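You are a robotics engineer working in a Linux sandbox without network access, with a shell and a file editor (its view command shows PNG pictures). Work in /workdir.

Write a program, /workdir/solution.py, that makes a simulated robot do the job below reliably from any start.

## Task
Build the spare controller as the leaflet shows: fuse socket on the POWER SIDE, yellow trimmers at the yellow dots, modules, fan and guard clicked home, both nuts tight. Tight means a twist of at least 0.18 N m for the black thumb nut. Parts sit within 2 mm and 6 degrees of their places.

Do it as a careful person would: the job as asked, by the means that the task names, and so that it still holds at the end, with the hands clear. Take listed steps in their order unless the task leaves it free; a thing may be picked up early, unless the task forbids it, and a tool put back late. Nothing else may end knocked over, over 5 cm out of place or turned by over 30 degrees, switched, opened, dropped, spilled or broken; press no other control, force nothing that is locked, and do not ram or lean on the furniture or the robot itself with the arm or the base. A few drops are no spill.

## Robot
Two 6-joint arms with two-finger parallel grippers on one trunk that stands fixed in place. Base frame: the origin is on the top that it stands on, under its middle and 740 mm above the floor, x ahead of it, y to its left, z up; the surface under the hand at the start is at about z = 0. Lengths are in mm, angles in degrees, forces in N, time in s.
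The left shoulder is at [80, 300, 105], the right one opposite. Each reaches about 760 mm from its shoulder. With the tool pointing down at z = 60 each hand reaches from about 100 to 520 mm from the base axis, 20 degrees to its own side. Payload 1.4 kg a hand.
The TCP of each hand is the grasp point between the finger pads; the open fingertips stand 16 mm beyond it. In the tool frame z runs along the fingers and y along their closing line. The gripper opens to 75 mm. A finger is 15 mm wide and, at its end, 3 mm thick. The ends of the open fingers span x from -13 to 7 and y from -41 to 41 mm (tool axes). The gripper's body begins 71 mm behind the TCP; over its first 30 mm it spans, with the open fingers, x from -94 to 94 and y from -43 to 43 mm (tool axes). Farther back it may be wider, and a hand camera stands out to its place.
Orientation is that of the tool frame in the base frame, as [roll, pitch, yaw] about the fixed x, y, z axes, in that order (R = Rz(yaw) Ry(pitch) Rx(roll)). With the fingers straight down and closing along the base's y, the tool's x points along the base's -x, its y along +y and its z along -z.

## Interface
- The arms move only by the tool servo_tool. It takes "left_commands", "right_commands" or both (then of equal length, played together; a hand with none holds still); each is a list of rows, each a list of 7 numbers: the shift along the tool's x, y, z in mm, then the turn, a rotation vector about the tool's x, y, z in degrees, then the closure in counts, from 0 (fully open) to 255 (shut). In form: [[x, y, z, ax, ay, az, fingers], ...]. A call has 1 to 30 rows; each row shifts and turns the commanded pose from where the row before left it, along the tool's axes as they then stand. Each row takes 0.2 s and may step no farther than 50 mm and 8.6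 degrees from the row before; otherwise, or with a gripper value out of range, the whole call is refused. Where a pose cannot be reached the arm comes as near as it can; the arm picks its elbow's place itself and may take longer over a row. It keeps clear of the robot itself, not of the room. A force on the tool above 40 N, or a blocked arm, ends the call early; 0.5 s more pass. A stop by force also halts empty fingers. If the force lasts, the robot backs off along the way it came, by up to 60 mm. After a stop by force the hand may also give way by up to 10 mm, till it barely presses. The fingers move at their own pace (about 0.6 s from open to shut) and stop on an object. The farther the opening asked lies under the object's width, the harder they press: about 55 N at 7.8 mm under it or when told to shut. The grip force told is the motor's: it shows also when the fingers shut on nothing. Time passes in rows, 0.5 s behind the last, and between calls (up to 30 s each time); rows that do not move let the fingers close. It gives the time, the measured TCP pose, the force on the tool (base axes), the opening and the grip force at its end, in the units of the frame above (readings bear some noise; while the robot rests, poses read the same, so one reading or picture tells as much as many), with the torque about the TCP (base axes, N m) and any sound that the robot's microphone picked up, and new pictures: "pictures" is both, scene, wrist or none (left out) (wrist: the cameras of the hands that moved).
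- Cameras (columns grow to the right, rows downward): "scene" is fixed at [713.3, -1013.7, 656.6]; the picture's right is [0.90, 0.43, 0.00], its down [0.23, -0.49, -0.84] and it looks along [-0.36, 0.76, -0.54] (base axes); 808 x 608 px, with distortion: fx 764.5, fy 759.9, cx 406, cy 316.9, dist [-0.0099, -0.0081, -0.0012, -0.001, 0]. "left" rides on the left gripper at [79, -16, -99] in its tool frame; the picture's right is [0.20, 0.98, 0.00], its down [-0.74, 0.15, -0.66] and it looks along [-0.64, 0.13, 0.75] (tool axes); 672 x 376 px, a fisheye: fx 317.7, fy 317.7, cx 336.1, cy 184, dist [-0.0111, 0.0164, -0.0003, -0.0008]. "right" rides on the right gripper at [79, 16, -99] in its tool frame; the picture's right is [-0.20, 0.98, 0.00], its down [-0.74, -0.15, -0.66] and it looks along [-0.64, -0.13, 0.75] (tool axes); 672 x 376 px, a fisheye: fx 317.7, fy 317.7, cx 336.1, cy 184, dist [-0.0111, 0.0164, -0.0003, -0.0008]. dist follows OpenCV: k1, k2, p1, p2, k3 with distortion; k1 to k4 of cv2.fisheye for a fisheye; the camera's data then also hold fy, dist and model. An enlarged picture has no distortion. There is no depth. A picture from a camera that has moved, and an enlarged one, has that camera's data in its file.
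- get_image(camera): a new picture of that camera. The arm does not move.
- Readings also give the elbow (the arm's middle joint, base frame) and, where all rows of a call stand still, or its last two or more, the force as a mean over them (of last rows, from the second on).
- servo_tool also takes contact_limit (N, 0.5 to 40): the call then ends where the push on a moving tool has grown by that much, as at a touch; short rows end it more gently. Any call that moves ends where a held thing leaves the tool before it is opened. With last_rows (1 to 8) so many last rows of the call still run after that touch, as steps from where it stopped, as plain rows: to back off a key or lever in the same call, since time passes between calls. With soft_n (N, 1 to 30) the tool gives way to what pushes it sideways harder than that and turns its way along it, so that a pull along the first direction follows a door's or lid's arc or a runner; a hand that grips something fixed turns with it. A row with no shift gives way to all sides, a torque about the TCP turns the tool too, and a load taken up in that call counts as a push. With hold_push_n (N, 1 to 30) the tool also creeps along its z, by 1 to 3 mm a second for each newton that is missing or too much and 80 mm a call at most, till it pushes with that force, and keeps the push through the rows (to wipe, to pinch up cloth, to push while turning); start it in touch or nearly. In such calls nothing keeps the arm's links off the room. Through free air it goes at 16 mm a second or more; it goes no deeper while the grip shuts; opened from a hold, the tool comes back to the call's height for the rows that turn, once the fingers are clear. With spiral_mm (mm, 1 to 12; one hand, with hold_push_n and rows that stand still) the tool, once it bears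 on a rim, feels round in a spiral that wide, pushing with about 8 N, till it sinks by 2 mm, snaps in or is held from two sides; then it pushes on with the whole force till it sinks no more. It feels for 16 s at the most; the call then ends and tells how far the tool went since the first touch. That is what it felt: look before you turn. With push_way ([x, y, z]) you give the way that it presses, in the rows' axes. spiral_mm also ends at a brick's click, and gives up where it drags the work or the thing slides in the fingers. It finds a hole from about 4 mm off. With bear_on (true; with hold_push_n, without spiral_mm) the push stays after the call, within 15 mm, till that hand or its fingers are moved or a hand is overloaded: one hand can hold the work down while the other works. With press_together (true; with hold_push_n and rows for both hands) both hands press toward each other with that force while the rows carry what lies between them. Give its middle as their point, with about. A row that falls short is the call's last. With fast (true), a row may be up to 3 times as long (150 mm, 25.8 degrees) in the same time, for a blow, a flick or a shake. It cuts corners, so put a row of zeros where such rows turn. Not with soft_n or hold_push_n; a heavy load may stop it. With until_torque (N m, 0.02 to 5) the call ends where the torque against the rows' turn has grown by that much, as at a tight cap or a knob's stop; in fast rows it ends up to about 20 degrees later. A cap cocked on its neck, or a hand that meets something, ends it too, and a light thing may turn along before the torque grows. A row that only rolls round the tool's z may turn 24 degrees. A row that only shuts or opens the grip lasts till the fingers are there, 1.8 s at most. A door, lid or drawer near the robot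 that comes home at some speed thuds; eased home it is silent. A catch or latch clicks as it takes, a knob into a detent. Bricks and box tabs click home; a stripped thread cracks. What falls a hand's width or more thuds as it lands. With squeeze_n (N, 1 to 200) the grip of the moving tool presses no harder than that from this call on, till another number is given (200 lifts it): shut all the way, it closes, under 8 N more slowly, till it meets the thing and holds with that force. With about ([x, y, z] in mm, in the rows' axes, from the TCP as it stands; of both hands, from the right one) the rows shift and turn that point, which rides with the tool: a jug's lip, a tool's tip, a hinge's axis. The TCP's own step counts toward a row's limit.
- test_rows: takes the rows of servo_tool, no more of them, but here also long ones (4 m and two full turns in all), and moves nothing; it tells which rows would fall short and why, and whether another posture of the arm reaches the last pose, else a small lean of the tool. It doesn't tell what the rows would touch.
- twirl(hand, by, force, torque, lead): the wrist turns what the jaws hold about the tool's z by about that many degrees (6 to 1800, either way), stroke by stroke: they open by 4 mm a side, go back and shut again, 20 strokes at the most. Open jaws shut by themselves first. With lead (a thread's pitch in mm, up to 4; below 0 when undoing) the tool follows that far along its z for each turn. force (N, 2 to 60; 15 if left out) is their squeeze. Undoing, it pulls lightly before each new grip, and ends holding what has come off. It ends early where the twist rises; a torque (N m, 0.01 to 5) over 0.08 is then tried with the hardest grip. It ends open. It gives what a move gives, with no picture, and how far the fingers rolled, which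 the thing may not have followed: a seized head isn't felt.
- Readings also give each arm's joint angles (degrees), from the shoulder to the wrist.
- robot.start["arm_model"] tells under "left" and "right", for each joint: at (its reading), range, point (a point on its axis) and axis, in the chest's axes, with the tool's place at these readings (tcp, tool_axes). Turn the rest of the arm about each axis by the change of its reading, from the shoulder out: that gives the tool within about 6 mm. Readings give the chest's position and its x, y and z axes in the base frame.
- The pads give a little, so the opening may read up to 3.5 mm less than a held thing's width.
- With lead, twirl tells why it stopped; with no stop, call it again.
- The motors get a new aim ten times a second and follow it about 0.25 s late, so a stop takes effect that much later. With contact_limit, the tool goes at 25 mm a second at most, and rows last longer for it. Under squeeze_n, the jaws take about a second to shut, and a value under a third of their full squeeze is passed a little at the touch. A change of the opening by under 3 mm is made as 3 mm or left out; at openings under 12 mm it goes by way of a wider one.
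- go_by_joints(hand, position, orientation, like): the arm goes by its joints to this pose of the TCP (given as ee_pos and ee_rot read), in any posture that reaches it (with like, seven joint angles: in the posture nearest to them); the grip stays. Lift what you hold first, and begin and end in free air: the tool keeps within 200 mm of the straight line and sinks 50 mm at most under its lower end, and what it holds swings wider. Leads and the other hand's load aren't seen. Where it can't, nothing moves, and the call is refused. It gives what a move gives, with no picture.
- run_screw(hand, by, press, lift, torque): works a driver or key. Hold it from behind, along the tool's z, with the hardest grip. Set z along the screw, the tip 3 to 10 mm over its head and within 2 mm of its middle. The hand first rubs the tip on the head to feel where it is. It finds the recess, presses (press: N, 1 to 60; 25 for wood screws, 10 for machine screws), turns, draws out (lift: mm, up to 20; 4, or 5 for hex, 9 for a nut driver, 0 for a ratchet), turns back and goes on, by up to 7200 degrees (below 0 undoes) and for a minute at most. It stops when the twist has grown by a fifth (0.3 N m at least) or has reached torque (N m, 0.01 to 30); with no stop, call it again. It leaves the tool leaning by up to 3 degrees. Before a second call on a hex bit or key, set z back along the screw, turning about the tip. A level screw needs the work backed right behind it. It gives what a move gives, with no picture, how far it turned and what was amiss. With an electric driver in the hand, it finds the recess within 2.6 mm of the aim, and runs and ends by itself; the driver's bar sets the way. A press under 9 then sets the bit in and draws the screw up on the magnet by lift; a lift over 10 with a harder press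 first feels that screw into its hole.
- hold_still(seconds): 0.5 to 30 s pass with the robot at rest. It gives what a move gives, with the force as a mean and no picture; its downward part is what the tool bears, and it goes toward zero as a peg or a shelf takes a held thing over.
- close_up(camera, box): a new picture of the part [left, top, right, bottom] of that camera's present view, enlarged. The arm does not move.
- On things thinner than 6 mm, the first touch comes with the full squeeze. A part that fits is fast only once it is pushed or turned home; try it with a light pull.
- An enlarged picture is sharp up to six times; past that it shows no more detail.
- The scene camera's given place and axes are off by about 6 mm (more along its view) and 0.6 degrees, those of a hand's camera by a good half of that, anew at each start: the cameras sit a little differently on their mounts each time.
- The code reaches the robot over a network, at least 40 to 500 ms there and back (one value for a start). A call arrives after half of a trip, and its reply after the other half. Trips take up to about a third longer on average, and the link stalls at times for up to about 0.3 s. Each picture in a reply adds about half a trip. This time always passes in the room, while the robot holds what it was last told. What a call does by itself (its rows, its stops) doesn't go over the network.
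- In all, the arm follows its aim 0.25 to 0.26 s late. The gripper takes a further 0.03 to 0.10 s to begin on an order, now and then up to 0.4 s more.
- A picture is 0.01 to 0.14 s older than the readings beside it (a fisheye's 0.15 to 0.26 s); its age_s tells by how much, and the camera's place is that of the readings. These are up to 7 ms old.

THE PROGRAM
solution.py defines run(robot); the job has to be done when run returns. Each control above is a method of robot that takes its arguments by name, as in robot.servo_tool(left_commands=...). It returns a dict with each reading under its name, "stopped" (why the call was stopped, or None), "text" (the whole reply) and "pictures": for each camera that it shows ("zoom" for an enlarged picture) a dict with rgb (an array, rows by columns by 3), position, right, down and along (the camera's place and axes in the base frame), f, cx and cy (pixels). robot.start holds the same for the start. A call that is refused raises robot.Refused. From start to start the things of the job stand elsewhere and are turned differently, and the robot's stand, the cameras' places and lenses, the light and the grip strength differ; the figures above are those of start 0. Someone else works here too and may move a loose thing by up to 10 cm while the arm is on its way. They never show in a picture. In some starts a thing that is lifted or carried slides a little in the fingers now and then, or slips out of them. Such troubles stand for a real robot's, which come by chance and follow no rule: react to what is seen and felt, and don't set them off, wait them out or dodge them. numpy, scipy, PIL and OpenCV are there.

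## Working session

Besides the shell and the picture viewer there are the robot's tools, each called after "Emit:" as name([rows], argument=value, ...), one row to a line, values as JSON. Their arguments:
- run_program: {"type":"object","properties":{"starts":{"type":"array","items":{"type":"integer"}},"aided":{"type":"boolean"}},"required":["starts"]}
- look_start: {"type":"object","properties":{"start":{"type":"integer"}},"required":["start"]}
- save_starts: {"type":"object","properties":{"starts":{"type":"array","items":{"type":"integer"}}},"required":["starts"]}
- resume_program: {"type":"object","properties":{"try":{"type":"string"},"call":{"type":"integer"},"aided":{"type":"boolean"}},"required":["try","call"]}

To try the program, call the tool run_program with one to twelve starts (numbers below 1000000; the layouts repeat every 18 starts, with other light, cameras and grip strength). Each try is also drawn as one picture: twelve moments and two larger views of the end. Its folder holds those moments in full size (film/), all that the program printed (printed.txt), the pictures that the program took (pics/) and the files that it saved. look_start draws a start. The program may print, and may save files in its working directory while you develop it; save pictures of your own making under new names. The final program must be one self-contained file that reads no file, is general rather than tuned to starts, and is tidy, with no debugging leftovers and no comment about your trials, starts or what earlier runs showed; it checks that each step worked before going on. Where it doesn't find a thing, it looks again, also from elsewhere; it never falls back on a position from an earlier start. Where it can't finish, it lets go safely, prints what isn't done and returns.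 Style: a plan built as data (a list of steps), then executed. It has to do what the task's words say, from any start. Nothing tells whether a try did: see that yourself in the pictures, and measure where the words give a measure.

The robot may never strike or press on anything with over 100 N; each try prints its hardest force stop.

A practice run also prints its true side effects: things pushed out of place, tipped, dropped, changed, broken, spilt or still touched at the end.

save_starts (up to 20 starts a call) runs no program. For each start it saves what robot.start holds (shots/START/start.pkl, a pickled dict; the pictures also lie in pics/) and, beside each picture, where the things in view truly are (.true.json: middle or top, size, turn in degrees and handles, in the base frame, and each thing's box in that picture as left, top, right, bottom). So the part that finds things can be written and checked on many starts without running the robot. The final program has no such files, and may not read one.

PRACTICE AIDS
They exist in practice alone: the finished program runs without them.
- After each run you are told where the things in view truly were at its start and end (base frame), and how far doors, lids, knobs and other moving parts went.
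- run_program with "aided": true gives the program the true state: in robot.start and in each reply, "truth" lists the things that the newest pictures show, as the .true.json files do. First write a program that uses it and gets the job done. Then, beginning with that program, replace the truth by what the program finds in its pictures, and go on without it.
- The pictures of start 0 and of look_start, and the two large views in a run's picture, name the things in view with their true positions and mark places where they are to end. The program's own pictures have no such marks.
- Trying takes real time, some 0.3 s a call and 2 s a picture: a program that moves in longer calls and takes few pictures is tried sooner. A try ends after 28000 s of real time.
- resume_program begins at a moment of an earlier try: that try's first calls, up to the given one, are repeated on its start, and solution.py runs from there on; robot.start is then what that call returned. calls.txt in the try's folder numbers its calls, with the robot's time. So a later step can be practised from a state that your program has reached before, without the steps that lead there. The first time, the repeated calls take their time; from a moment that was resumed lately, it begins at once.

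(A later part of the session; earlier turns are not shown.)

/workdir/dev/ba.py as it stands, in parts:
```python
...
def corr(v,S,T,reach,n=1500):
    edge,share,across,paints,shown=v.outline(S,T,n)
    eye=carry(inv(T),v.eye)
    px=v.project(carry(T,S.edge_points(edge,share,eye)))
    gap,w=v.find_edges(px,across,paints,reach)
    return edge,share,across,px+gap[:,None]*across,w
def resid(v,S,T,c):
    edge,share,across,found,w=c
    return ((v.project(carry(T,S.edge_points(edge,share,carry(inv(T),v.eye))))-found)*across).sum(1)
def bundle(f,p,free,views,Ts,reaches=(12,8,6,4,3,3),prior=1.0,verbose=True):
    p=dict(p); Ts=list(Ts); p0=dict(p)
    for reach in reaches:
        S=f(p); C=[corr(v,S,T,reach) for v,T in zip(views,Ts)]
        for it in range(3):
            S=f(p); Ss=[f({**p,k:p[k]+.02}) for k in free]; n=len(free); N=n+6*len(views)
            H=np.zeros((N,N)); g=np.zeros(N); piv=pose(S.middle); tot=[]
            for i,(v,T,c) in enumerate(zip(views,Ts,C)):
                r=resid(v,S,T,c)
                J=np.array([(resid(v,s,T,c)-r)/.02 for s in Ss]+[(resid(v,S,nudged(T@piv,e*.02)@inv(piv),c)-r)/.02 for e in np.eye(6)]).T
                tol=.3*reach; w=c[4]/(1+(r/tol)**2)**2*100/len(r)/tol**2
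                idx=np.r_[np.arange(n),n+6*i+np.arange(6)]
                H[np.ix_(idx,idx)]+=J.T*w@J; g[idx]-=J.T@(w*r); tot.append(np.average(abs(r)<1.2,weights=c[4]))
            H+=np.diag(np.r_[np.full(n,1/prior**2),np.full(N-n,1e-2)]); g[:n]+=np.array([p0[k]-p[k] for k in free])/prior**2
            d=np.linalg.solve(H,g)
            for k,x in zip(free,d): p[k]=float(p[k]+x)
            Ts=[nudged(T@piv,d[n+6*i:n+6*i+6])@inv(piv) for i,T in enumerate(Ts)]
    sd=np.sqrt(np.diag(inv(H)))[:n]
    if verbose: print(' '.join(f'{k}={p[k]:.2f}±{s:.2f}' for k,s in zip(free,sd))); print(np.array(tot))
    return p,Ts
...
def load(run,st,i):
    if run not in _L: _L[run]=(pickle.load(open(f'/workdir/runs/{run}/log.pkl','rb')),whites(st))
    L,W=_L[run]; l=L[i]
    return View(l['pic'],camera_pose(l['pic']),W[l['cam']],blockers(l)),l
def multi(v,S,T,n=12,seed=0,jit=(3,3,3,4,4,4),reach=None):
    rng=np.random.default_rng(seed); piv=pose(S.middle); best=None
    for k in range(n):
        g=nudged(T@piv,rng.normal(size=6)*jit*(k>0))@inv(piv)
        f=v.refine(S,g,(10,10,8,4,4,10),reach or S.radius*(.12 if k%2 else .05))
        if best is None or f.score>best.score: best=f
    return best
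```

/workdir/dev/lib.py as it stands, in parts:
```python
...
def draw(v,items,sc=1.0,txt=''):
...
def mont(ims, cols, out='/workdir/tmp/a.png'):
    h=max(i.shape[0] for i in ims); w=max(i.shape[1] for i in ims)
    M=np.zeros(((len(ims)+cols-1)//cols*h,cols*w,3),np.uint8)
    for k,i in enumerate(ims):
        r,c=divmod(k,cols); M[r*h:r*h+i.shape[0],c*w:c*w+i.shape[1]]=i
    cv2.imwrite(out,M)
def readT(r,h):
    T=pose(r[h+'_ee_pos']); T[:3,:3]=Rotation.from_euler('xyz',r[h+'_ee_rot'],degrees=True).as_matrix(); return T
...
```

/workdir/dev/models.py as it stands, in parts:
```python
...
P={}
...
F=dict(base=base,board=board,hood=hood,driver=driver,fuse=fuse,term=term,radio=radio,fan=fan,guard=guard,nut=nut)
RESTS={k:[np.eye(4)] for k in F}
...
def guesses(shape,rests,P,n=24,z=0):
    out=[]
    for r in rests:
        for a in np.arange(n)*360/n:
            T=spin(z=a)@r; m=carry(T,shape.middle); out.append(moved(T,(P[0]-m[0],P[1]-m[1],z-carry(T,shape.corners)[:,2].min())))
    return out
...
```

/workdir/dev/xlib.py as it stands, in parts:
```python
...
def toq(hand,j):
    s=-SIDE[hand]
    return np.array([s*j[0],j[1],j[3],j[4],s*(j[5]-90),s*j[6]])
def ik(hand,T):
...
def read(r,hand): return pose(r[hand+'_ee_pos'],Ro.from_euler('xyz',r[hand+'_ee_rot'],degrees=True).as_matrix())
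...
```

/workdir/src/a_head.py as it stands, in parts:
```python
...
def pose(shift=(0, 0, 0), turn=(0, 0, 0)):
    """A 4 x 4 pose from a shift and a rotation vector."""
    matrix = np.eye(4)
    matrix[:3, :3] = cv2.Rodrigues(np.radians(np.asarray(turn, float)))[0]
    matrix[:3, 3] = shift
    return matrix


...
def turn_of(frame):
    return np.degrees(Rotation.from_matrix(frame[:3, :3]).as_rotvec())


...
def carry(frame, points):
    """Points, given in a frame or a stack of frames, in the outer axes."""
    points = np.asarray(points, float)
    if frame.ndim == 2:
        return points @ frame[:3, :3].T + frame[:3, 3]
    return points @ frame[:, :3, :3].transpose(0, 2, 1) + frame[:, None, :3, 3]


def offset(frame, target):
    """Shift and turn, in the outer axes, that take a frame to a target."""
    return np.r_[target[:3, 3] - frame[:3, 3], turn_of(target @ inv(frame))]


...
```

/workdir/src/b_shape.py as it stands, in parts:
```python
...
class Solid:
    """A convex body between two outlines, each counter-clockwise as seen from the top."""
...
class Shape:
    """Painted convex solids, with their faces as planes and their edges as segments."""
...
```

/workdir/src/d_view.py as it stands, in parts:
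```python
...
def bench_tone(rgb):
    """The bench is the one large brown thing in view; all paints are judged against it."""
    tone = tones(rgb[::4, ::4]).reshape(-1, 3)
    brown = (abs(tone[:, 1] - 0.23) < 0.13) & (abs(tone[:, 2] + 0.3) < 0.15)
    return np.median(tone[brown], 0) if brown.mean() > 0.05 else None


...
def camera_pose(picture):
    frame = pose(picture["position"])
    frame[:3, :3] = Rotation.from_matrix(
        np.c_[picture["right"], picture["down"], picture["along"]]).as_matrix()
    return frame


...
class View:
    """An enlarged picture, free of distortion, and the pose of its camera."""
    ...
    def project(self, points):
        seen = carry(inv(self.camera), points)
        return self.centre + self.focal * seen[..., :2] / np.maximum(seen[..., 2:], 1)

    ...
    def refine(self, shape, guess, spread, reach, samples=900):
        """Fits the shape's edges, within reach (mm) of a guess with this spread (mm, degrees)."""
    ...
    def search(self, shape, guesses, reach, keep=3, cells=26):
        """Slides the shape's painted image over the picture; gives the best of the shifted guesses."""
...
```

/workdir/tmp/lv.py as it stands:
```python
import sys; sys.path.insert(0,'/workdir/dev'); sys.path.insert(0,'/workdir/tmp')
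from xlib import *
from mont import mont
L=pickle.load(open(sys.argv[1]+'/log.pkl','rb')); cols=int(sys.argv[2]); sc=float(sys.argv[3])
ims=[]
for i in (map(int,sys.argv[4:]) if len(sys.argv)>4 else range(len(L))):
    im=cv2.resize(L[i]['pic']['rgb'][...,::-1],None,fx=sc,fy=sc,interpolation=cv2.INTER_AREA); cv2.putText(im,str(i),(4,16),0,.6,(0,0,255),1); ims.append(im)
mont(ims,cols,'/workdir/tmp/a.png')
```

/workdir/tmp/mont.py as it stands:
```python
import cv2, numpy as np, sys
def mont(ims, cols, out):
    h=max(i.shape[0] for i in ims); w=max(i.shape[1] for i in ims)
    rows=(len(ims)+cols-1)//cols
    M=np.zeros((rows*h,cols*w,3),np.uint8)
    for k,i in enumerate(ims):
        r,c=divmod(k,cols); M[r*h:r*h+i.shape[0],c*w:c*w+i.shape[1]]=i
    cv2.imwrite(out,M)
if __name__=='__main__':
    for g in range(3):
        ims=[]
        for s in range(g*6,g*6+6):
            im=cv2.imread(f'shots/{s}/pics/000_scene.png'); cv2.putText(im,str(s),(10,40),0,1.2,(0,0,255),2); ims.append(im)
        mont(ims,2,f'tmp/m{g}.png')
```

```bash
cd /workdir && cat > tmp/f2.py <<'EOF'
import sys; sys.path.insert(0,'/workdir/dev')
from xlib import *
from scipy.optimize import least_squares
for run in ('009_start0','009_start1'):
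    M=pickle.load(open(f'runs/{run}/moves.pkl','rb'))
    for b in range(3):
        S=M[32*b:32*b+32]
        qc=np.array([ik('right',C) for t,C,r in S]); qm=np.array([ik('right',read(r,'right')) for t,C,r in S]); qj=np.array([toq('right',r['right_joint angles']) for t,C,r in S])
        print(run,b,qc[0],'ik-joint',(qm-qj).mean(0),(qm-qj).std(0),'creep',qm[-1]-qm[-2])
        out=[]
        for j in range(6):
            def res(x): return np.clip(qm[:-2,j],qc[1:-1,j]+x[0]-x[1],qc[1:-1,j]+x[0]+x[1])-qm[1:-1,j]
            s=least_squares(res,[(qm-qc)[:,j].mean(),.2]); out.append((*s.x,s.fun.std()))
        print(np.array(out).T)
        if b==0 and run[-1]=='0':
            for j in (1,3):
                print(np.c_[qc[1:,j]-qm[:-1,j],qm[1:,j]-qm[:-1,j],qc[1:,j]-qm[1:,j]][np.argsort(qc[1:,j]-qm[:-1,j])].T)
EOF
python tmp/f2.py; python tmp/lv.py runs/009_start0 3 0.6
```

```text
009_start0 0 [-45.    18.84  92.79  68.37   0.     0.  ] ik-joint [ 0.    0.01 -0.    0.01 -0.    0.01] [0.03 0.05 0.05 0.05 0.03 0.04] creep [ 0.01  0.01 -0.04  0.03 -0.    0.01]
[[-0.01  0.09  0.15 -0.03 -0.02  0.08]
 [ 0.2   0.53  0.45  0.23  0.27  0.32]
 [ 0.11  0.11  0.25  0.14  0.11  0.13]]
[[-1.44 -1.3  -1.2  -1.16 -1.1  -0.73 -0.66 -0.59 -0.5  -0.36 -0.33 -0.33 -0.3  -0.22 -0.14 -0.13 -0.12 -0.03 -0.    0.18  0.19  0.19  0.19  0.25  0.31  0.36  0.54  0.73  0.73  0.74  1.77]
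 [-1.18 -0.6  -0.48 -0.47 -0.31 -0.11 -0.06  0.07 -0.01 -0.07 -0.05 -0.01 -0.    0.05  0.07  0.08 -0.   -0.02  0.01  0.05 -0.    0.01  0.   -0.01  0.08 -0.03  0.08  0.05  0.44  0.17  1.6 ]
 [-0.27 -0.69 -0.72 -0.69 -0.79 -0.62 -0.6  -0.66 -0.48 -0.3  -0.28 -0.31 -0.3  -0.28 -0.22 -0.2  -0.12 -0.01 -0.01  0.13  0.19  0.18  0.19  0.26  0.22  0.39  0.46  0.68  0.3   0.57  0.17]]
[[-1.52 -1.32 -1.14 -0.97 -0.95 -0.69 -0.68 -0.57 -0.48 -0.45 -0.43 -0.41 -0.05 -0.05 -0.04  0.25  0.29  0.31  0.32  0.33  0.39  0.4   0.49  0.54  0.55  0.65  0.7   0.72  1.34  2.22  2.36]
 [-1.28 -0.96 -0.87 -0.78 -0.81 -0.38 -0.34 -0.72 -0.06 -0.38 -0.28 -0.29  0.18 -0.11 -0.08  0.08  0.08  0.19  0.09  0.13  0.11  0.03  0.48  0.36  0.44  0.08  0.39  0.32  1.07  1.89  1.95]
 [-0.25 -0.36 -0.27 -0.19 -0.13 -0.31 -0.34  0.14 -0.42 -0.06 -0.15 -0.12 -0.24  0.06  0.03  0.18  0.21  0.12  0.23  0.21  0.28  0.37  0.01  0.19  0.11  0.57  0.31  0.4   0.27  0.33  0.41]]
009_start0 1 [-15.18  32.16  68.91  78.92   0.   -45.18] ik-joint [-0.    0.   -0.03  0.02  0.02 -0.  ] [0.03 0.04 0.06 0.05 0.03 0.04] creep [ 0.02  0.05 -0.07  0.03  0.    0.02]
[[-0.12  0.17  0.12 -0.12 -0.01 -0.08]
 [ 0.14  0.62  0.18  0.2   0.35  0.26]
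 [ 0.1   0.13  0.2   0.19  0.12  0.16]]
009_start0 2 [-13.49  24.63  89.12  21.43   4.6    4.62] ik-joint [ 0.01  0.   -0.01 -0.    0.02  0.01] [0.04 0.05 0.07 0.05 0.05 0.04] creep [-0.   -0.04  0.02 -0.08  0.01 -0.01]
[[-0.02  0.18  0.08 -0.07 -0.13  0.04]
 [ 0.19  0.76  0.47  0.3   0.28  0.26]
 [ 0.08  0.15  0.24  0.23  0.14  0.15]]
009_start1 0 [-45.    18.84  92.79  68.37   0.     0.  ] ik-joint [ 0.   -0.   -0.01  0.01  0.   -0.  ] [0.03 0.04 0.06 0.06 0.03 0.04] creep [-0.02  0.1  -0.19  0.09 -0.19 -0.12]
[[0.01 0.13 0.07 0.11 0.08 0.11]
 [0.19 0.57 0.39 0.15 0.2  0.19]
 [0.08 0.08 0.17 0.13 0.12 0.11]]
009_start1 1 [-15.18  32.16  68.91  78.92  -0.   -45.18] ik-joint [-0. -0.  0.  0. -0. -0.] [0.04 0.04 0.06 0.05 0.04 0.05] creep [ 0.    0.03 -0.04  0.01  0.    0.  ]
[[-0.07  0.21  0.01 -0.01 -0.02 -0.04]
 [ 0.13  0.71  0.28  0.08  0.25  0.27]
 [ 0.08  0.14  0.19  0.16  0.11  0.08]]
009_start1 2 [-13.49  24.63  89.12  21.43   4.6    4.62] ik-joint [-0.01  0.    0.02 -0.02  0.01  0.  ] [0.03 0.03 0.06 0.07 0.06 0.04] creep [ 0.02  0.01 -0.06  0.05  0.01  0.01]
[[-0.06  0.15 -0.06  0.1  -0.16 -0.03]
 [ 0.16  0.72  0.41  0.3   0.23  0.24]
 [ 0.08  0.07  0.21  0.19  0.13  0.11]]
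```

View /workdir/tmp/a.png

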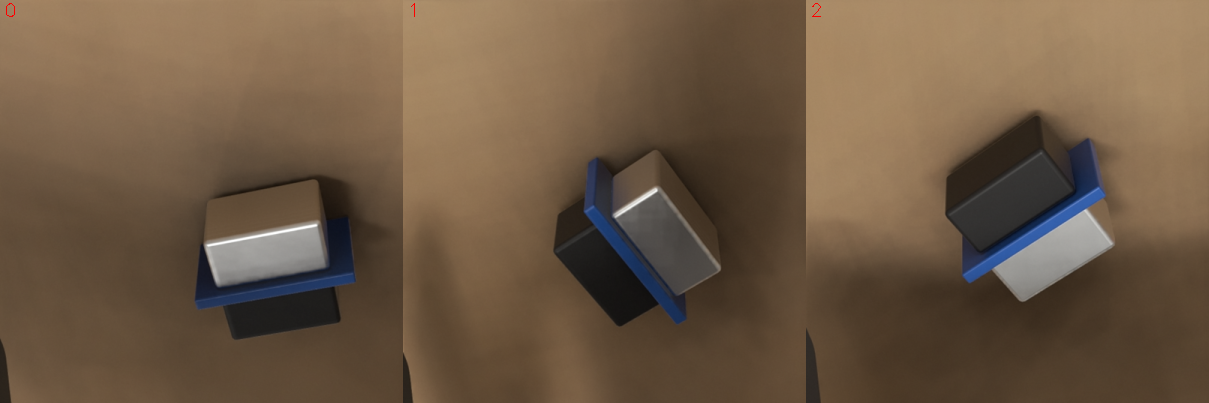

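```bash
cd /workdir && python tmp/lv.py runs/008_start0 4 0.75 2 3 4 5 && cp tmp/a.png tmp/b.png; ls runs runs/00[1-5]* | head -60; ls runs/00[1-5]*/pics | head -40
```

```text
runs:
002_start1
003_start14
004_start0
006_start14
007_start11
008_start0
009_start0
009_start1

runs/002_start1:
pics

runs/003_start14:
calls.txt
film
film.png
pics
printed.txt
solution.py

runs/004_start0:
calls.txt
film
film.png
pics
printed.txt
solution.py
runs/002_start1/pics:
000_left.json
000_left.png
000_right.json
000_right.png
000_scene.json
000_scene.png

runs/003_start14/pics:
000_left.json
000_left.png
000_right.json
000_right.png
000_scene.json
000_scene.png
001_zoom.json
001_zoom.png
002_zoom.json
002_zoom.png
003_zoom.json
003_zoom.png
004_zoom.json
004_zoom.png
005_zoom.json
005_zoom.png
006_zoom.json
006_zoom.png
007_zoom.json
007_zoom.png
008_zoom.json
008_zoom.png
009_zoom.json
009_zoom.png
010_zoom.json
010_zoom.png

runs/004_start0/pics:
000_left.json
000_left.png
000_right.json
```

View /workdir/tmp/b.png

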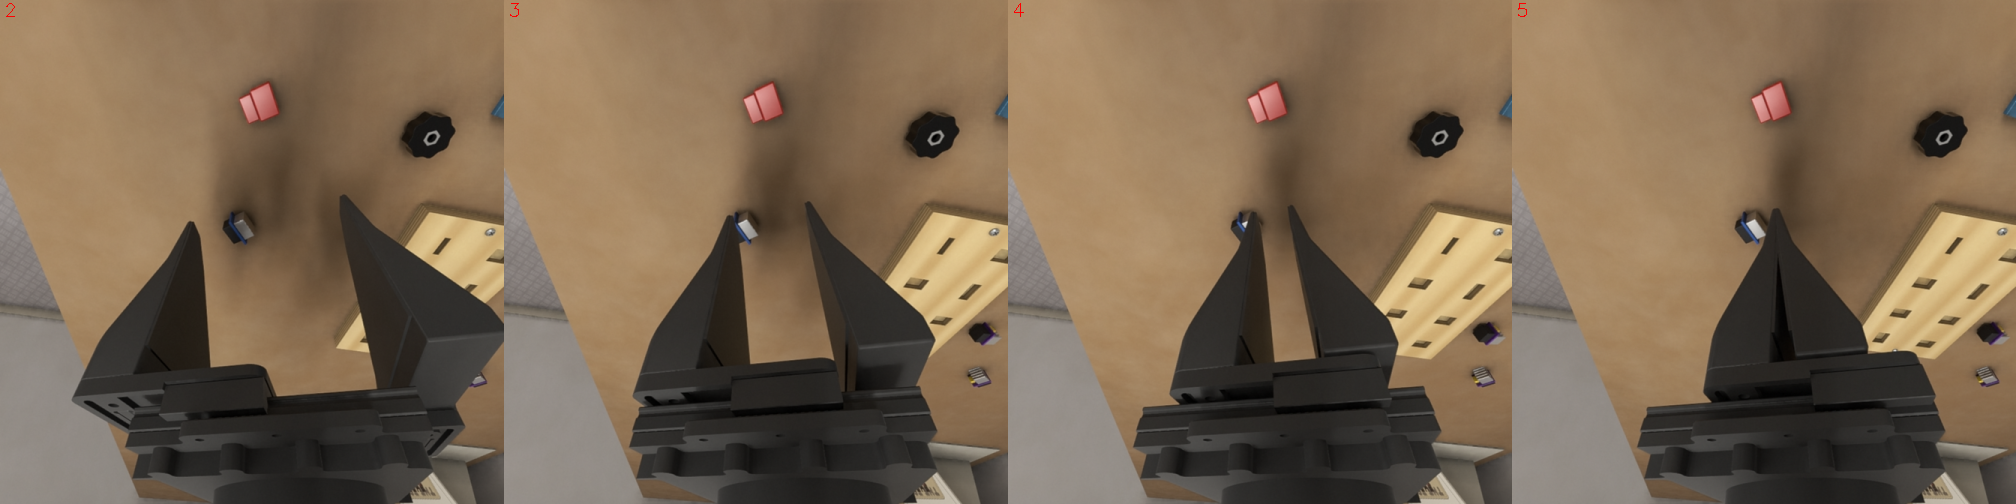

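```bash
cd /workdir && cat tmp/mm.py; python tmp/mm.py tmp/a.png 4 x0.4 runs/003_start14/pics/0*_zoom.png; ls runs/004_start0/pics | wc -l
```

```text
import sys,cv2
sys.path.insert(0,'/workdir/tmp')
from mont import mont
out=sys.argv[1]; cols=int(sys.argv[2]); 
sc=1.0; fs=sys.argv[3:]
if fs[0].startswith('x'): sc=float(fs[0][1:]); fs=fs[1:]
ims=[]
for f in fs:
    im=cv2.imread(f)
    if sc!=1: im=cv2.resize(im,None,fx=sc,fy=sc,interpolation=cv2.INTER_AREA if sc<1 else cv2.INTER_CUBIC)
    cv2.putText(im,f.split('/')[-1][:-4],(4,16),0,0.55,(0,0,255),1); ims.append(im)
mont(ims,cols,out)
16
```

View /workdir/tmp/a.png

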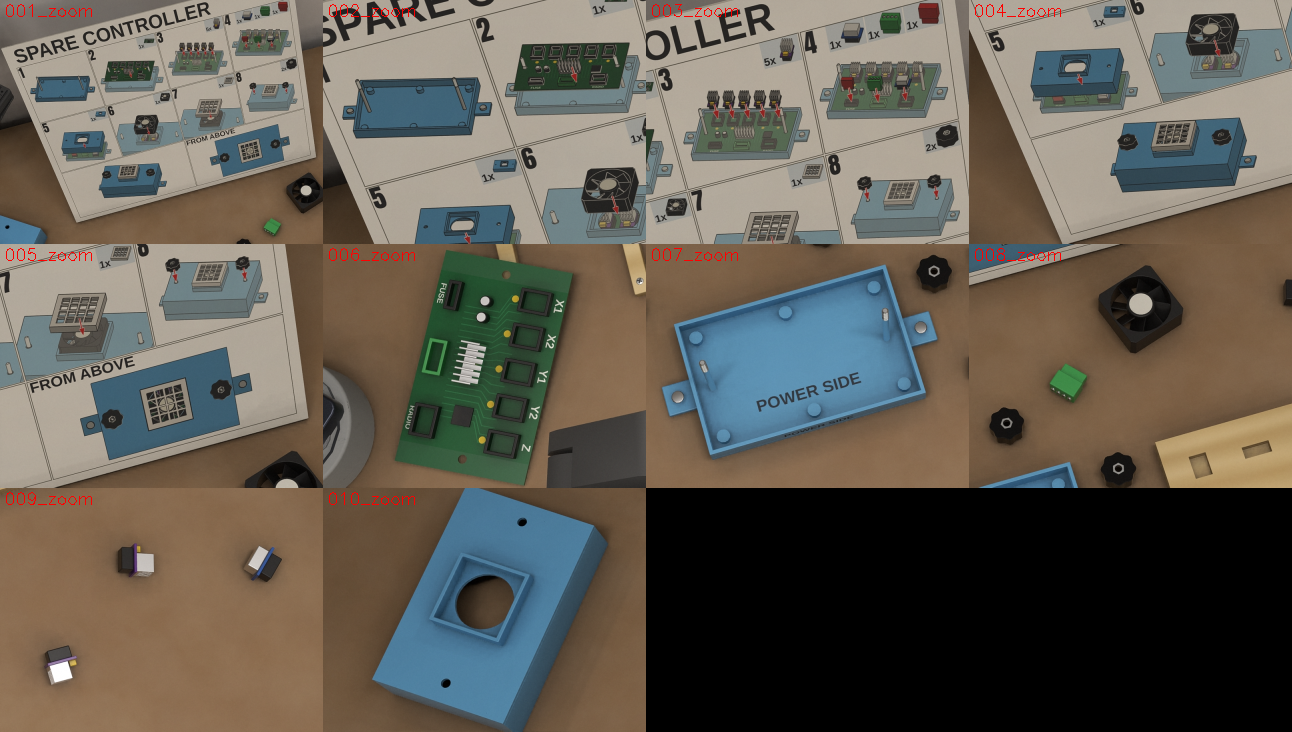

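```bash
cd /workdir && cat > tmp/b3.py <<'EOF'
import sys; sys.path.insert(0,'/workdir/dev')
from ba import *
P['radio']=dict(px=9,py=6,ph=9,y=8,b=11,c0=-8,c1=8,cy=6.5,top=20)
ims=[];k='radio'
vs=[load('009_start0',0,i)[0] for i in range(3)]; S=F[k](P[k]); Ts=[]
for v in vs:
    G=v.search(S,guesses(S,RESTS[k],(385,-460),n=36),20,keep=8,cells=36)
    Ts.append(max((multi(v,S,g,3,jit=(.5,.5,.5,2,2,2)) for s,g in G),key=lambda f:f.score).pose)
p,Ts=bundle(F[k],P[k],list(P[k]),vs,Ts,reaches=(12,8,6,4,3,3))
S=F[k](p); fs=[multi(v,S,T,6,jit=(1,1,1,2,2,2)) for v,T in zip(vs,Ts)]
p,Ts=bundle(F[k],p,list(P[k]),vs,[f.pose for f in fs],reaches=(4,3,3)); S=F[k](p)
for v,T in zip(vs,Ts):
    im=draw(v,[(S,T,(0,255,255))]); c=np.int32(v.project(carry(T,S.middle))); c=np.clip(c,200,472)
    ims.append(im[c[1]-200:c[1]+200,c[0]-200:c[0]+200])
mont(ims,4)
L=pickle.load(open('runs/008_start0/log.pkl','rb'))
ims=[cv2.resize(np.uint8(255*(L[i]['pic']['rgb'][230:480,200:620,::-1]/255)**.6),None,fx=2.2,fy=2.2,interpolation=cv2.INTER_CUBIC) for i in (2,3)]
mont(ims,2,'tmp/b.png')
EOF
python tmp/b3.py
```

```text
px=9.04±0.04 py=5.55±0.07 ph=8.97±0.05 y=8.25±0.10 b=11.11±0.05 c0=-9.07±0.05 c1=8.35±0.07 cy=6.31±0.08 top=20.16±0.07
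[0.97 0.76 0.89]
px=9.03±0.04 py=5.55±0.07 ph=8.98±0.05 y=8.29±0.11 b=11.10±0.05 c0=-9.08±0.05 c1=8.32±0.06 cy=6.33±0.09 top=20.15±0.07
[0.97 0.75 0.89]
```

View /workdir/tmp/a.png

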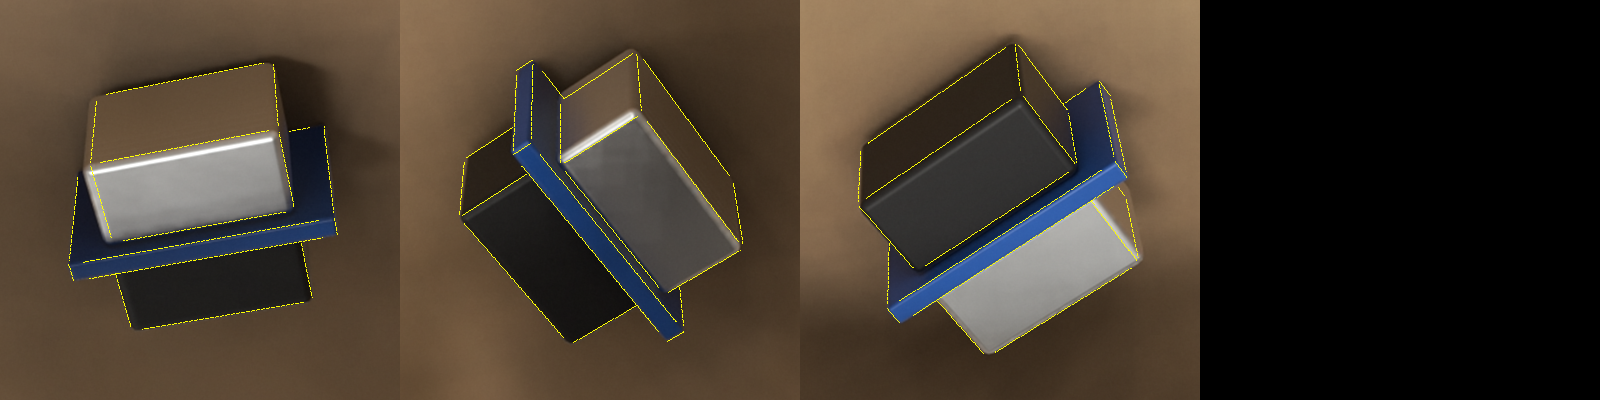

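View /workdir/tmp/b.png

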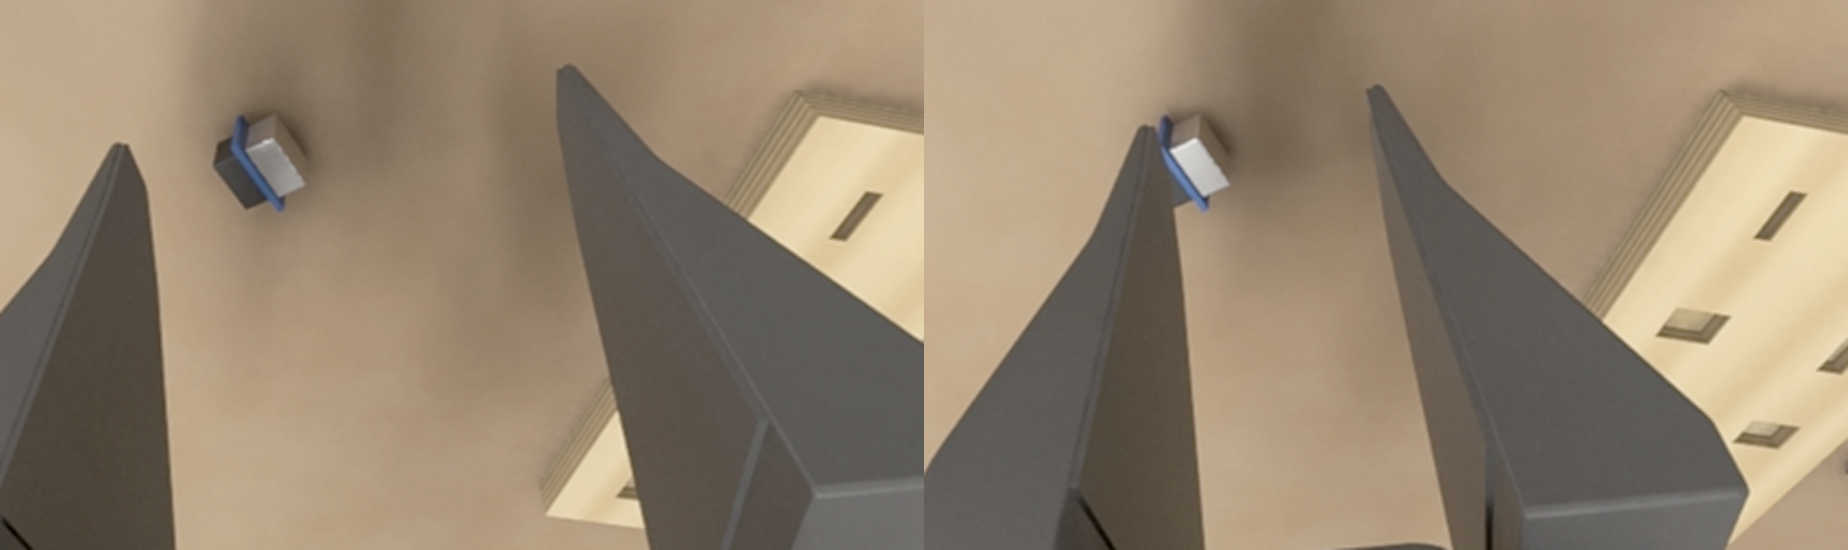

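```bash
cd /workdir && python - <<'EOF'
import re
s=open('dev/ba.py').read()
s=s.replace("def bundle(f,p,free,views,Ts,reaches=(12,8,6,4,3,3),prior=1.0,verbose=True):","def bundle(f0,p,free,views,Ts,reaches=(12,8,6,4,3,3),prior=1.0,verbose=True,args=None,anchor=None):\n    def f(p):\n        if args is None: return [f0(p)]*len(views)\n        c={a:f0(p,a) for a in set(args)}; return [c[a] for a in args]")
s=s.replace("C=[corr(v,S,T,reach) for v,T in zip(views,Ts)]","C=[corr(v,s,T,reach) for v,T,s in zip(views,Ts,S)]")
s=s.replace("S=f(p); Ss=[f({**p,k:p[k]+.02}) for k in free]","S0=f(p); Ss0=[f({**p,k:p[k]+.02}) for k in free]").replace("piv=pose(S.middle); tot=[]","piv=pose(S0[0].middle); tot=[]")
s=s.replace("                r=resid(v,S,T,c)\n","                S=S0[i]; Ss=[s[i] for s in Ss0]; r=resid(v,S,T,c)\n")
s=s.replace("            d=np.linalg.solve(H,g)\n","            if anchor is not None:\n                for i,T in enumerate(Ts):\n                    k=n+6*i+np.arange(6); H[k,k]+=1/anchor**2; g[k]+=offset(T@piv,piv)/anchor**2\n            d=np.linalg.solve(H,g)\n")
s+='''
def unfish(pic,f=520,size=672):
    u,w=np.meshgrid((np.arange(size)+.5-size/2)/f,(np.arange(size)+.5-size/2+40)/f); r=np.hypot(u,w)+1e-9; t=np.arctan(r); d=pic['dist']
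    td=t*(1+d[0]*t**2+d[1]*t**4+d[2]*t**6+d[3]*t**8)
    im=cv2.remap(pic['rgb'],np.float32(pic['cx']-.5+pic['f']*td*u/r),np.float32(pic['cy']-.5+pic['f']*td*w/r),cv2.INTER_CUBIC)
    return dict(rgb=im,f=f,cx=size/2,cy=size/2-40)
'''
open('dev/ba.py','w').write(s)
EOF
cat > tmp/b4.py <<'EOF'
import sys; sys.path.insert(0,'/workdir/dev')
from ba import *
def fingers(p,w):
    S=[]
    for s in (1,-1):
        def ring(x0,x1,y0,y1,z):
            y=sorted((s*(w/2+y0),s*(w/2+y1))); return np.array([(x0,y[0],z),(x1,y[0],z),(x1,y[1],z),(x0,y[1],z)],float)
        a=ring(p['a0'],p['a1'],p['ai'],p['ao'],p['az']); b=ring(p['b0'],p['b1'],p['bi'],p['bo'],p['bz']); c=ring(p['c0'],p['c1'],p['ci'],p['co'],-28)
        S+=[Solid(b,a,'black'),Solid(c,b,'black')]
    return Shape(S)
p=dict(a0=-5,a1=7,ai=0,ao=3,az=16,b0=-24,b1=8,bi=.5,bo=8,bz=-3,c0=-50,c1=8,ci=1.5,co=20)
vs=[];args=[];names=[]
cap=(Shape([box((-100,20),(-90,90),(-80,-25),'black')]),np.eye(4))
for st in list(range(20))+[36,37,1000,1001]:
    d=pickle.load(open(f'shots/{st}/start.pkl','rb'))
    for h in ('left','right'):
        pic=d['pictures'][h]; W=bench_tone(pic['rgb'])
        if W is None: continue
        M=inv(readT(d,h))@camera_pose(pic)
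        vs.append(View(unfish(pic),M,W,[cap])); args.append(d[h+'_gripper_width']); names.append((st,h))
        if st<3: print(M[:3,3],turn_of(M),pic['f'],pic['cx'],pic['cy'],args[-1])
for run,st,idx in (('008_start0',0,(2,3,4)),):
    for i in idx:
        v,l=load(run,st,i); v.camera=inv(readT(l['r'],l['cam']))@v.camera; v.blockers=[cap]; vs.append(v); args.append(l['r'][l['cam']+'_gripper_width']); names.append((run,i))
print(args[-3:])
def refit(p): return [v.refine(fingers(p,w),np.eye(4),(2.5,.4),6) for v,w in zip(vs,args)]
for k in range(3):
    fs=refit(p); print(np.array([f.edges for f in fs]))
    keep=[i for i,f in enumerate(fs) if f.edges>np.percentile([f.edges for f in fs],25) or i>=len(vs)-3]
    p,Ts=bundle(fingers,p,[k for k in p if k!='az'],[vs[i] for i in keep],[fs[i].pose for i in keep],reaches=(6,4,3),prior=3,args=[args[i] for i in keep],anchor=np.array([2.5,2.5,2.5,.3,.3,.3]))
fs=refit(p); O=np.array([offset(np.eye(4),f.pose) for f in fs]); print(O.mean(0),O.std(0)); print(O[-3:],O[1]); print(np.sqrt(np.diag(fs[-3].spread)))
mont([draw(vs[i],[(fingers(p,args[i]),fs[i].pose,(0,255,255))],1,str(names[i]))[200:520,80:620] for i in (0,3,6,9,12,15,-3,-2,-1)],3)
EOF
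time python tmp/b4.py
```

```text
[ 79.3  -16.59 -98.29] [-34.38 -27.95  74.71] 317.7 336.1 184.0 75.0
[ 78.57  16.43 -98.86] [-29.45 -36.24  96.84] 317.7 336.1 184.0 75.0
[ 78.87 -16.15 -98.67] [-34.34 -28.08  74.71] 317.7 336.1 184.0 74.9
[ 79.21  16.39 -99.21] [-29.57 -36.39  96.74] 317.7 336.1 184.0 74.9
[ 78.57 -16.29 -98.81] [-34.35 -27.9   74.73] 317.7 336.1 184.0 75.0
[ 79.06  16.13 -99.39] [-29.48 -36.22  96.82] 317.7 336.1 184.0 75.0
[75.0, 37.0, 16.0]
[0.46 0.19 0.2  0.26 0.43 0.5  0.39 0.27 0.55 0.4  0.56 0.35 0.46 0.45 0.42 0.48 0.52 0.54 0.49 0.51 0.27 0.39 0.53 0.48 0.48 0.53 0.37 0.52 0.54 0.48 0.44 0.41 0.41 0.28 0.36 0.48 0.45 0.47 0.26
 0.46 0.45 0.56 0.36 0.45 0.42 0.43 0.52 0.46 0.14 0.18 0.41]
a0=-4.85±0.47 a1=5.89±0.42 ai=0.26±0.11 ao=2.95±0.12 b0=-23.13±1.15 b1=6.09±0.44 bi=0.37±0.13 bo=6.33±0.15 bz=-3.57±0.23 c0=-50.00±3.00 c1=7.70±1.27 ci=2.10±0.83 co=20.23±1.87
[0.95 0.92 0.83 0.9  0.95 0.87 0.98 0.91 0.9  0.87 0.89 0.97 0.96 0.94 0.95 0.87 0.9  0.85 0.89 0.83 0.86 0.85 0.91 0.9  0.91 0.92 0.94 0.89 0.9  0.88 0.89 0.91 0.88 0.82 0.86 0.97 0.86 0.67 0.64
 0.62]
[0.94 0.93 0.55 0.9  0.84 0.72 0.76 0.6  0.93 0.83 0.97 0.69 0.83 0.81 0.75 0.79 0.92 0.89 0.91 0.89 0.77 0.86 0.84 0.82 0.87 0.79 0.93 0.82 0.81 0.88 0.85 0.83 0.84 0.34 0.76 0.82 0.82 0.89 0.77
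 0.76 0.79 0.88 0.64 0.81 0.66 0.79 0.96 0.76 0.32 0.38 0.27]
a0=-5.73±0.47 a1=5.05±0.42 ai=0.38±0.10 ao=3.09±0.11 b0=-22.85±1.12 b1=5.26±0.43 bi=0.45±0.13 bo=6.29±0.14 bz=-2.66±0.21 c0=-50.00±3.00 c1=4.59±1.06 ci=3.32±0.84 co=11.49±0.75
[0.95 0.96 0.93 0.96 0.96 0.94 0.97 0.93 0.96 0.96 0.97 0.95 0.93 0.94 0.96 0.88 0.97 0.94 0.97 0.91 0.96 0.92 0.94 0.98 0.92 0.97 0.95 0.98 0.96 0.92 0.73 0.93 0.96 0.93 0.95 0.93 0.97 0.95 0.95
 0.94 0.49]
[0.95 0.93 0.58 0.91 0.93 0.6  0.96 0.59 0.93 0.91 0.95 0.9  0.92 0.97 0.95 0.93 0.94 0.88 0.91 0.92 0.95 0.86 0.93 0.92 0.97 0.86 0.93 0.92 0.92 0.98 0.86 0.95 0.91 0.38 0.94 0.96 0.95 0.88 0.73
 0.89 0.94 0.88 0.83 0.92 0.83 0.85 0.94 0.96 0.93 0.44 0.31]
a0=-5.29±0.47 a1=5.41±0.42 ai=0.30±0.11 ao=3.00±0.12 b0=-21.11±0.91 b1=5.61±0.44 bi=0.34±0.13 bo=5.92±0.14 bz=-0.99±0.20 c0=-50.00±3.00 c1=5.25±0.75 ci=2.63±0.49 co=11.05±0.52
[0.96 0.95 0.93 0.95 0.98 0.95 0.93 0.98 0.92 0.94 0.98 0.95 0.96 0.96 0.95 0.94 0.96 0.96 0.97 0.95 0.97 0.94 0.95 0.94 0.97 0.97 0.95 0.96 0.98 0.96 0.94 0.93 0.95 0.94 0.94 0.98 0.96 0.97 0.94
 0.59]
[ 0.02  0.49  0.06  0.03  0.   -0.02] [2.25 2.39 2.97 0.16 0.07 0.14]
[[-2.12  6.33  0.27  0.   -0.02 -0.05]
 [-0.02  5.44 -0.43 -0.06  0.    0.11]
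 [ 0.28  0.25 -1.17  0.02 -0.01  0.01]] [-2.11  6.28  0.7   0.02 -0.02 -0.01]
[0.14 0.09 0.28 0.27 0.36 0.26]
real	0m12.958s
user	0m12.323s
sys	0m1.288s
```

View /workdir/tmp/a.png

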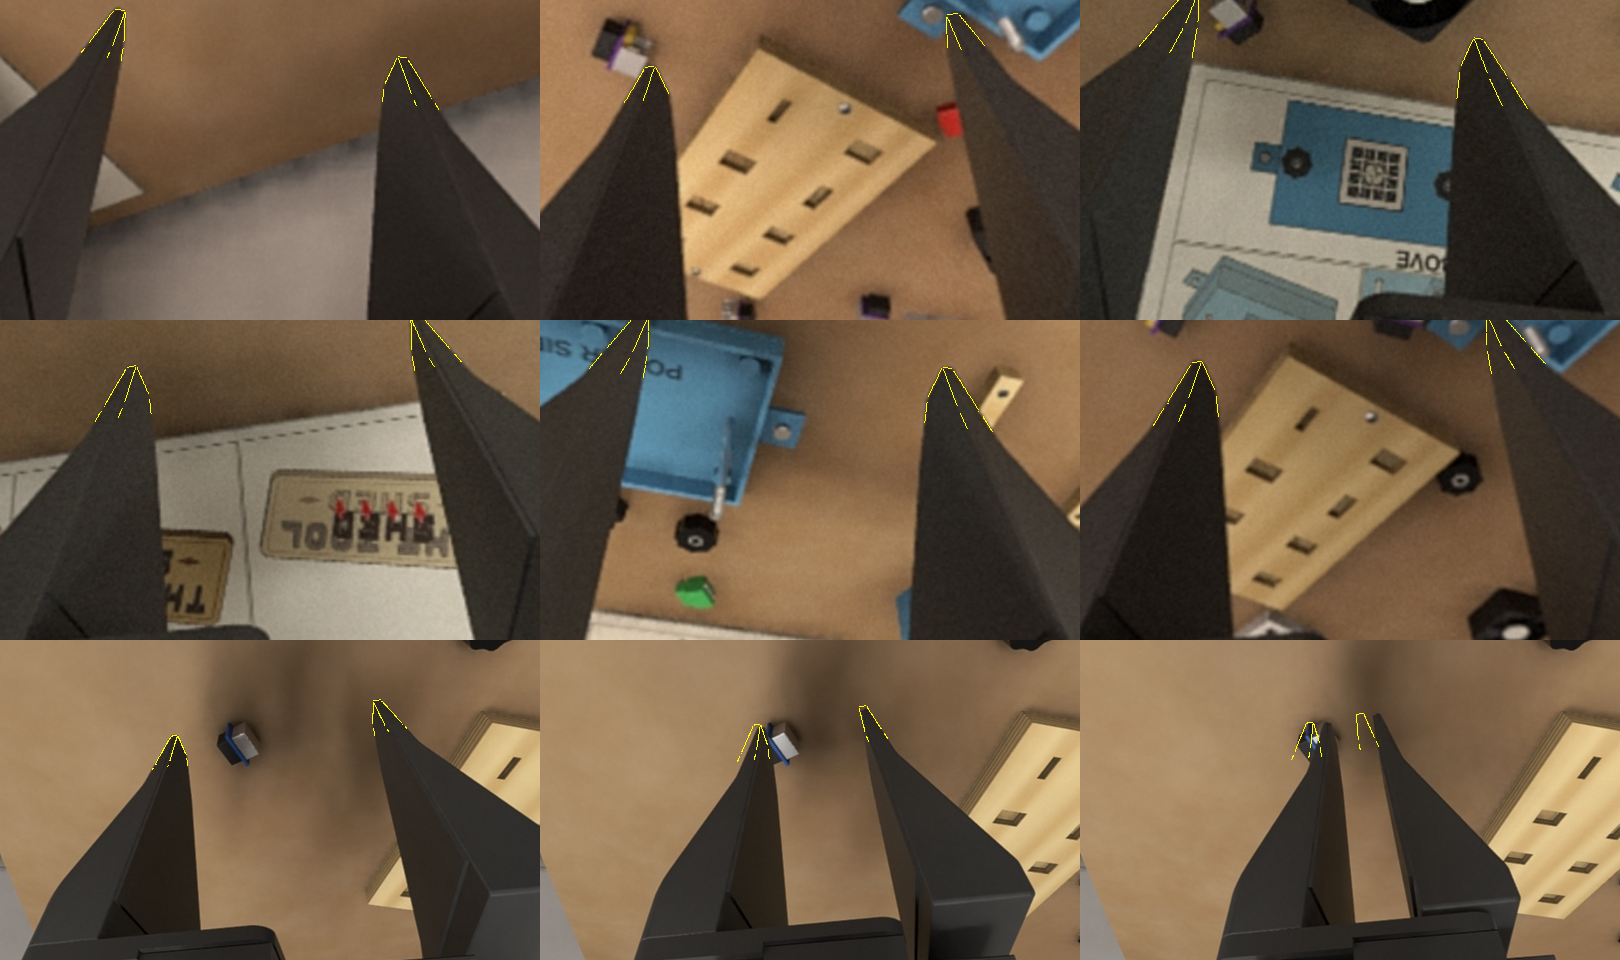

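```bash
cd /workdir && python - <<'EOF'
s=open('tmp/b4.py').read()
s=s.replace("p['co'],-28)","p['co'],-45)").replace("c0=-50,c1=8,ci=1.5,co=20","c0=-68,c1=6,ci=1.5,co=25").replace("a0=-5,a1=7,ai=0,ao=3,az=16,b0=-24,b1=8,bi=.5,bo=8,bz=-3","a0=-5.3,a1=5.4,ai=0.3,ao=3,az=16,b0=-25,b1=5.6,bi=.3,bo=6.5,bz=-5")
s=s.replace("[cap]","[]").replace("def refit(p): return [v.refine(fingers(p,w),np.eye(4),(2.5,.4),6) for v,w in zip(vs,args)]","""for v in vs:
    k=int(v.project(np.array([(6,45,-30),(6,-45,-30.)]))[:,1].min()); v.rgb=v.rgb[:k]; v.size=np.array(v.rgb.shape[1::-1])
def refit(p):
    out=[]
    for v,w in zip(vs,args):
        S=fingers(p,w); out.append(max((v.refine(S,pose(d),(2.5,.3),5) for d in ((0,0,0),(0,4,0),(0,-4,0),(3,0,3),(-3,0,-3))),key=lambda f:f.edges))
    return out""")
open('tmp/b4.py','w').write(s)
EOF
time python tmp/b4.py | tail -16
```

```text
 0.58 0.62 0.61 0.51 0.61 0.58 0.58 0.69 0.63 0.64 0.56 0.69]
a0=-5.47±0.46 a1=5.29±0.42 ai=0.24±0.10 ao=2.95±0.11 b0=-29.66±0.81 b1=5.60±0.45 bi=0.61±0.13 bo=7.24±0.16 bz=-9.31±0.39 c0=-68.00±3.00 c1=7.67±1.45 ci=2.67±0.58 co=23.60±1.45
[0.9  0.89 0.84 0.89 0.59 0.82 0.91 0.89 0.85 0.81 0.88 0.9  0.89 0.93 0.88 0.87 0.6  0.9  0.87 0.84 0.81 0.83 0.88 0.79 0.91 0.87 0.84 0.86 0.86 0.88 0.81 0.87 0.84 0.89 0.89 0.82 0.83 0.81 0.82]
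[0.76 0.72 0.38 0.76 0.71 0.72 0.7  0.58 0.8  0.67 0.79 0.73 0.7  0.73 0.71 0.71 0.77 0.68 0.74 0.78 0.75 0.71 0.75 0.76 0.73 0.7  0.73 0.71 0.73 0.76 0.66 0.71 0.69 0.7  0.7  0.74 0.73 0.73 0.57
 0.69 0.73 0.66 0.61 0.7  0.65 0.74 0.75 0.71 0.72 0.72 0.84]
a0=-4.87±0.46 a1=5.81±0.43 ai=0.17±0.10 ao=2.91±0.11 b0=-31.79±0.77 b1=6.12±0.45 bi=0.69±0.12 bo=7.58±0.15 bz=-11.23±0.25 c0=-68.00±3.00 c1=7.10±1.09 ci=3.09±0.45 co=20.90±0.98
[0.97 0.97 0.94 0.97 0.96 0.97 0.95 0.99 0.94 0.94 0.96 0.92 0.96 0.97 0.92 0.96 0.95 0.97 0.96 0.97 0.94 0.94 0.95 0.93 0.98 0.96 0.96 0.95 0.98 0.95 0.97 0.95 0.95 0.98 0.95 0.98 0.98 0.98]
[0.97 0.94 0.88 0.91 0.94 0.93 0.96 0.72 0.93 0.92 0.97 0.97 0.92 0.97 0.92 0.91 0.94 0.91 0.95 0.92 0.96 0.93 0.95 0.94 0.97 0.9  0.91 0.94 0.85 0.98 0.88 0.96 0.94 0.94 0.95 0.96 0.96 0.93 0.87
 0.92 0.97 0.9  0.86 0.93 0.87 0.91 0.97 0.96 0.96 0.96 0.94]
a0=-4.73±0.46 a1=5.83±0.43 ai=0.06±0.10 ao=2.81±0.11 b0=-31.84±0.76 b1=6.14±0.44 bi=0.62±0.12 bo=7.44±0.15 bz=-11.02±0.26 c0=-68.00±3.00 c1=7.16±1.08 ci=2.91±0.44 co=20.66±0.93
[0.97 0.97 0.97 0.94 0.96 0.96 0.96 0.98 0.97 0.97 0.97 0.95 0.95 0.95 0.96 0.92 0.97 0.95 0.98 0.96 0.97 0.95 0.97 0.96 0.97 0.94 0.96 0.97 0.98 0.95 0.94 0.97 0.95 0.98 0.96 0.99 0.96 0.97]
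[-0.08  0.51 -0.76  0.03  0.   -0.02] [2.45 2.85 3.13 0.13 0.08 0.1 ]
[[-2.2   6.37 -0.39 -0.04  0.08  0.  ]
 [-2.17  6.3  -0.38 -0.02  0.02 -0.01]
 [-2.36  6.39 -0.04 -0.06  0.   -0.04]] [-2.17  6.33 -0.01 -0.02  0.08  0.04]
[0.15 0.08 0.33 0.18 0.25 0.23]
real	0m30.829s
user	0m30.668s
sys	0m0.836s
```

View /workdir/tmp/a.png

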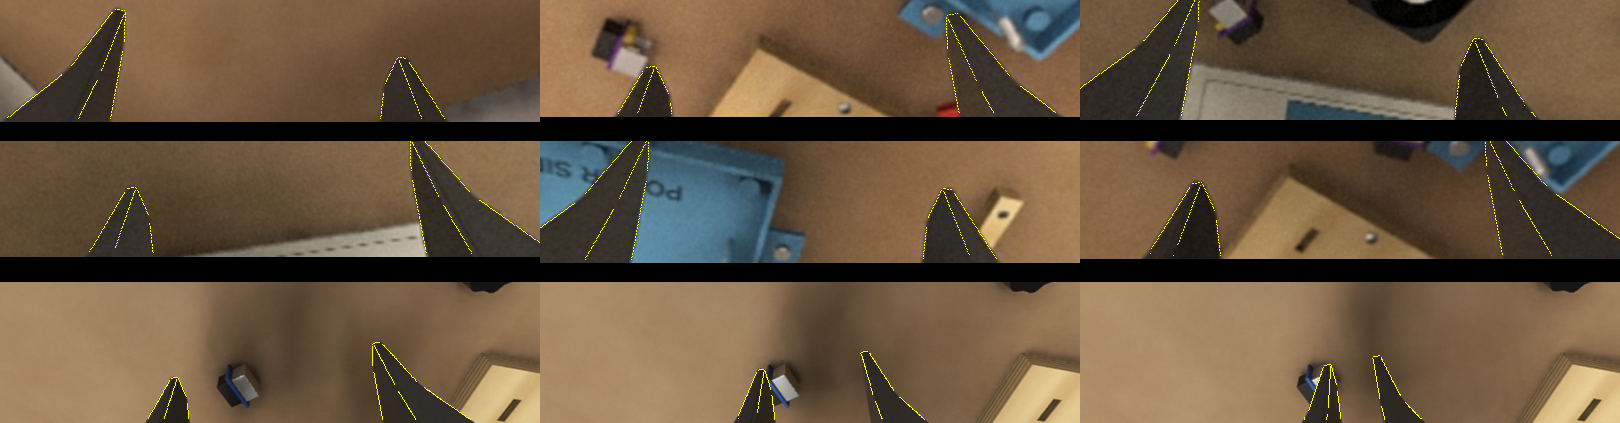

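```bash
cd /workdir
python - <<'EOF'
import pickle,cv2,numpy as np,sys
sys.path.insert(0,'tmp')
from mont import mont
ims=[]
for s in range(18):
    d=pickle.load(open(f'shots/{s}/start.pkl','rb')); im=cv2.resize(d['pictures']['scene']['rgb'][...,::-1],None,fx=.5,fy=.5,interpolation=cv2.INTER_AREA)
    cv2.putText(im,f"{s} {np.int32(d['pictures']['scene']['position'])}",(3,14),0,.5,(0,0,255),1); ims.append(im)
mont(ims,5,'tmp/a.png')
EOF
```

```text
(no output)
```

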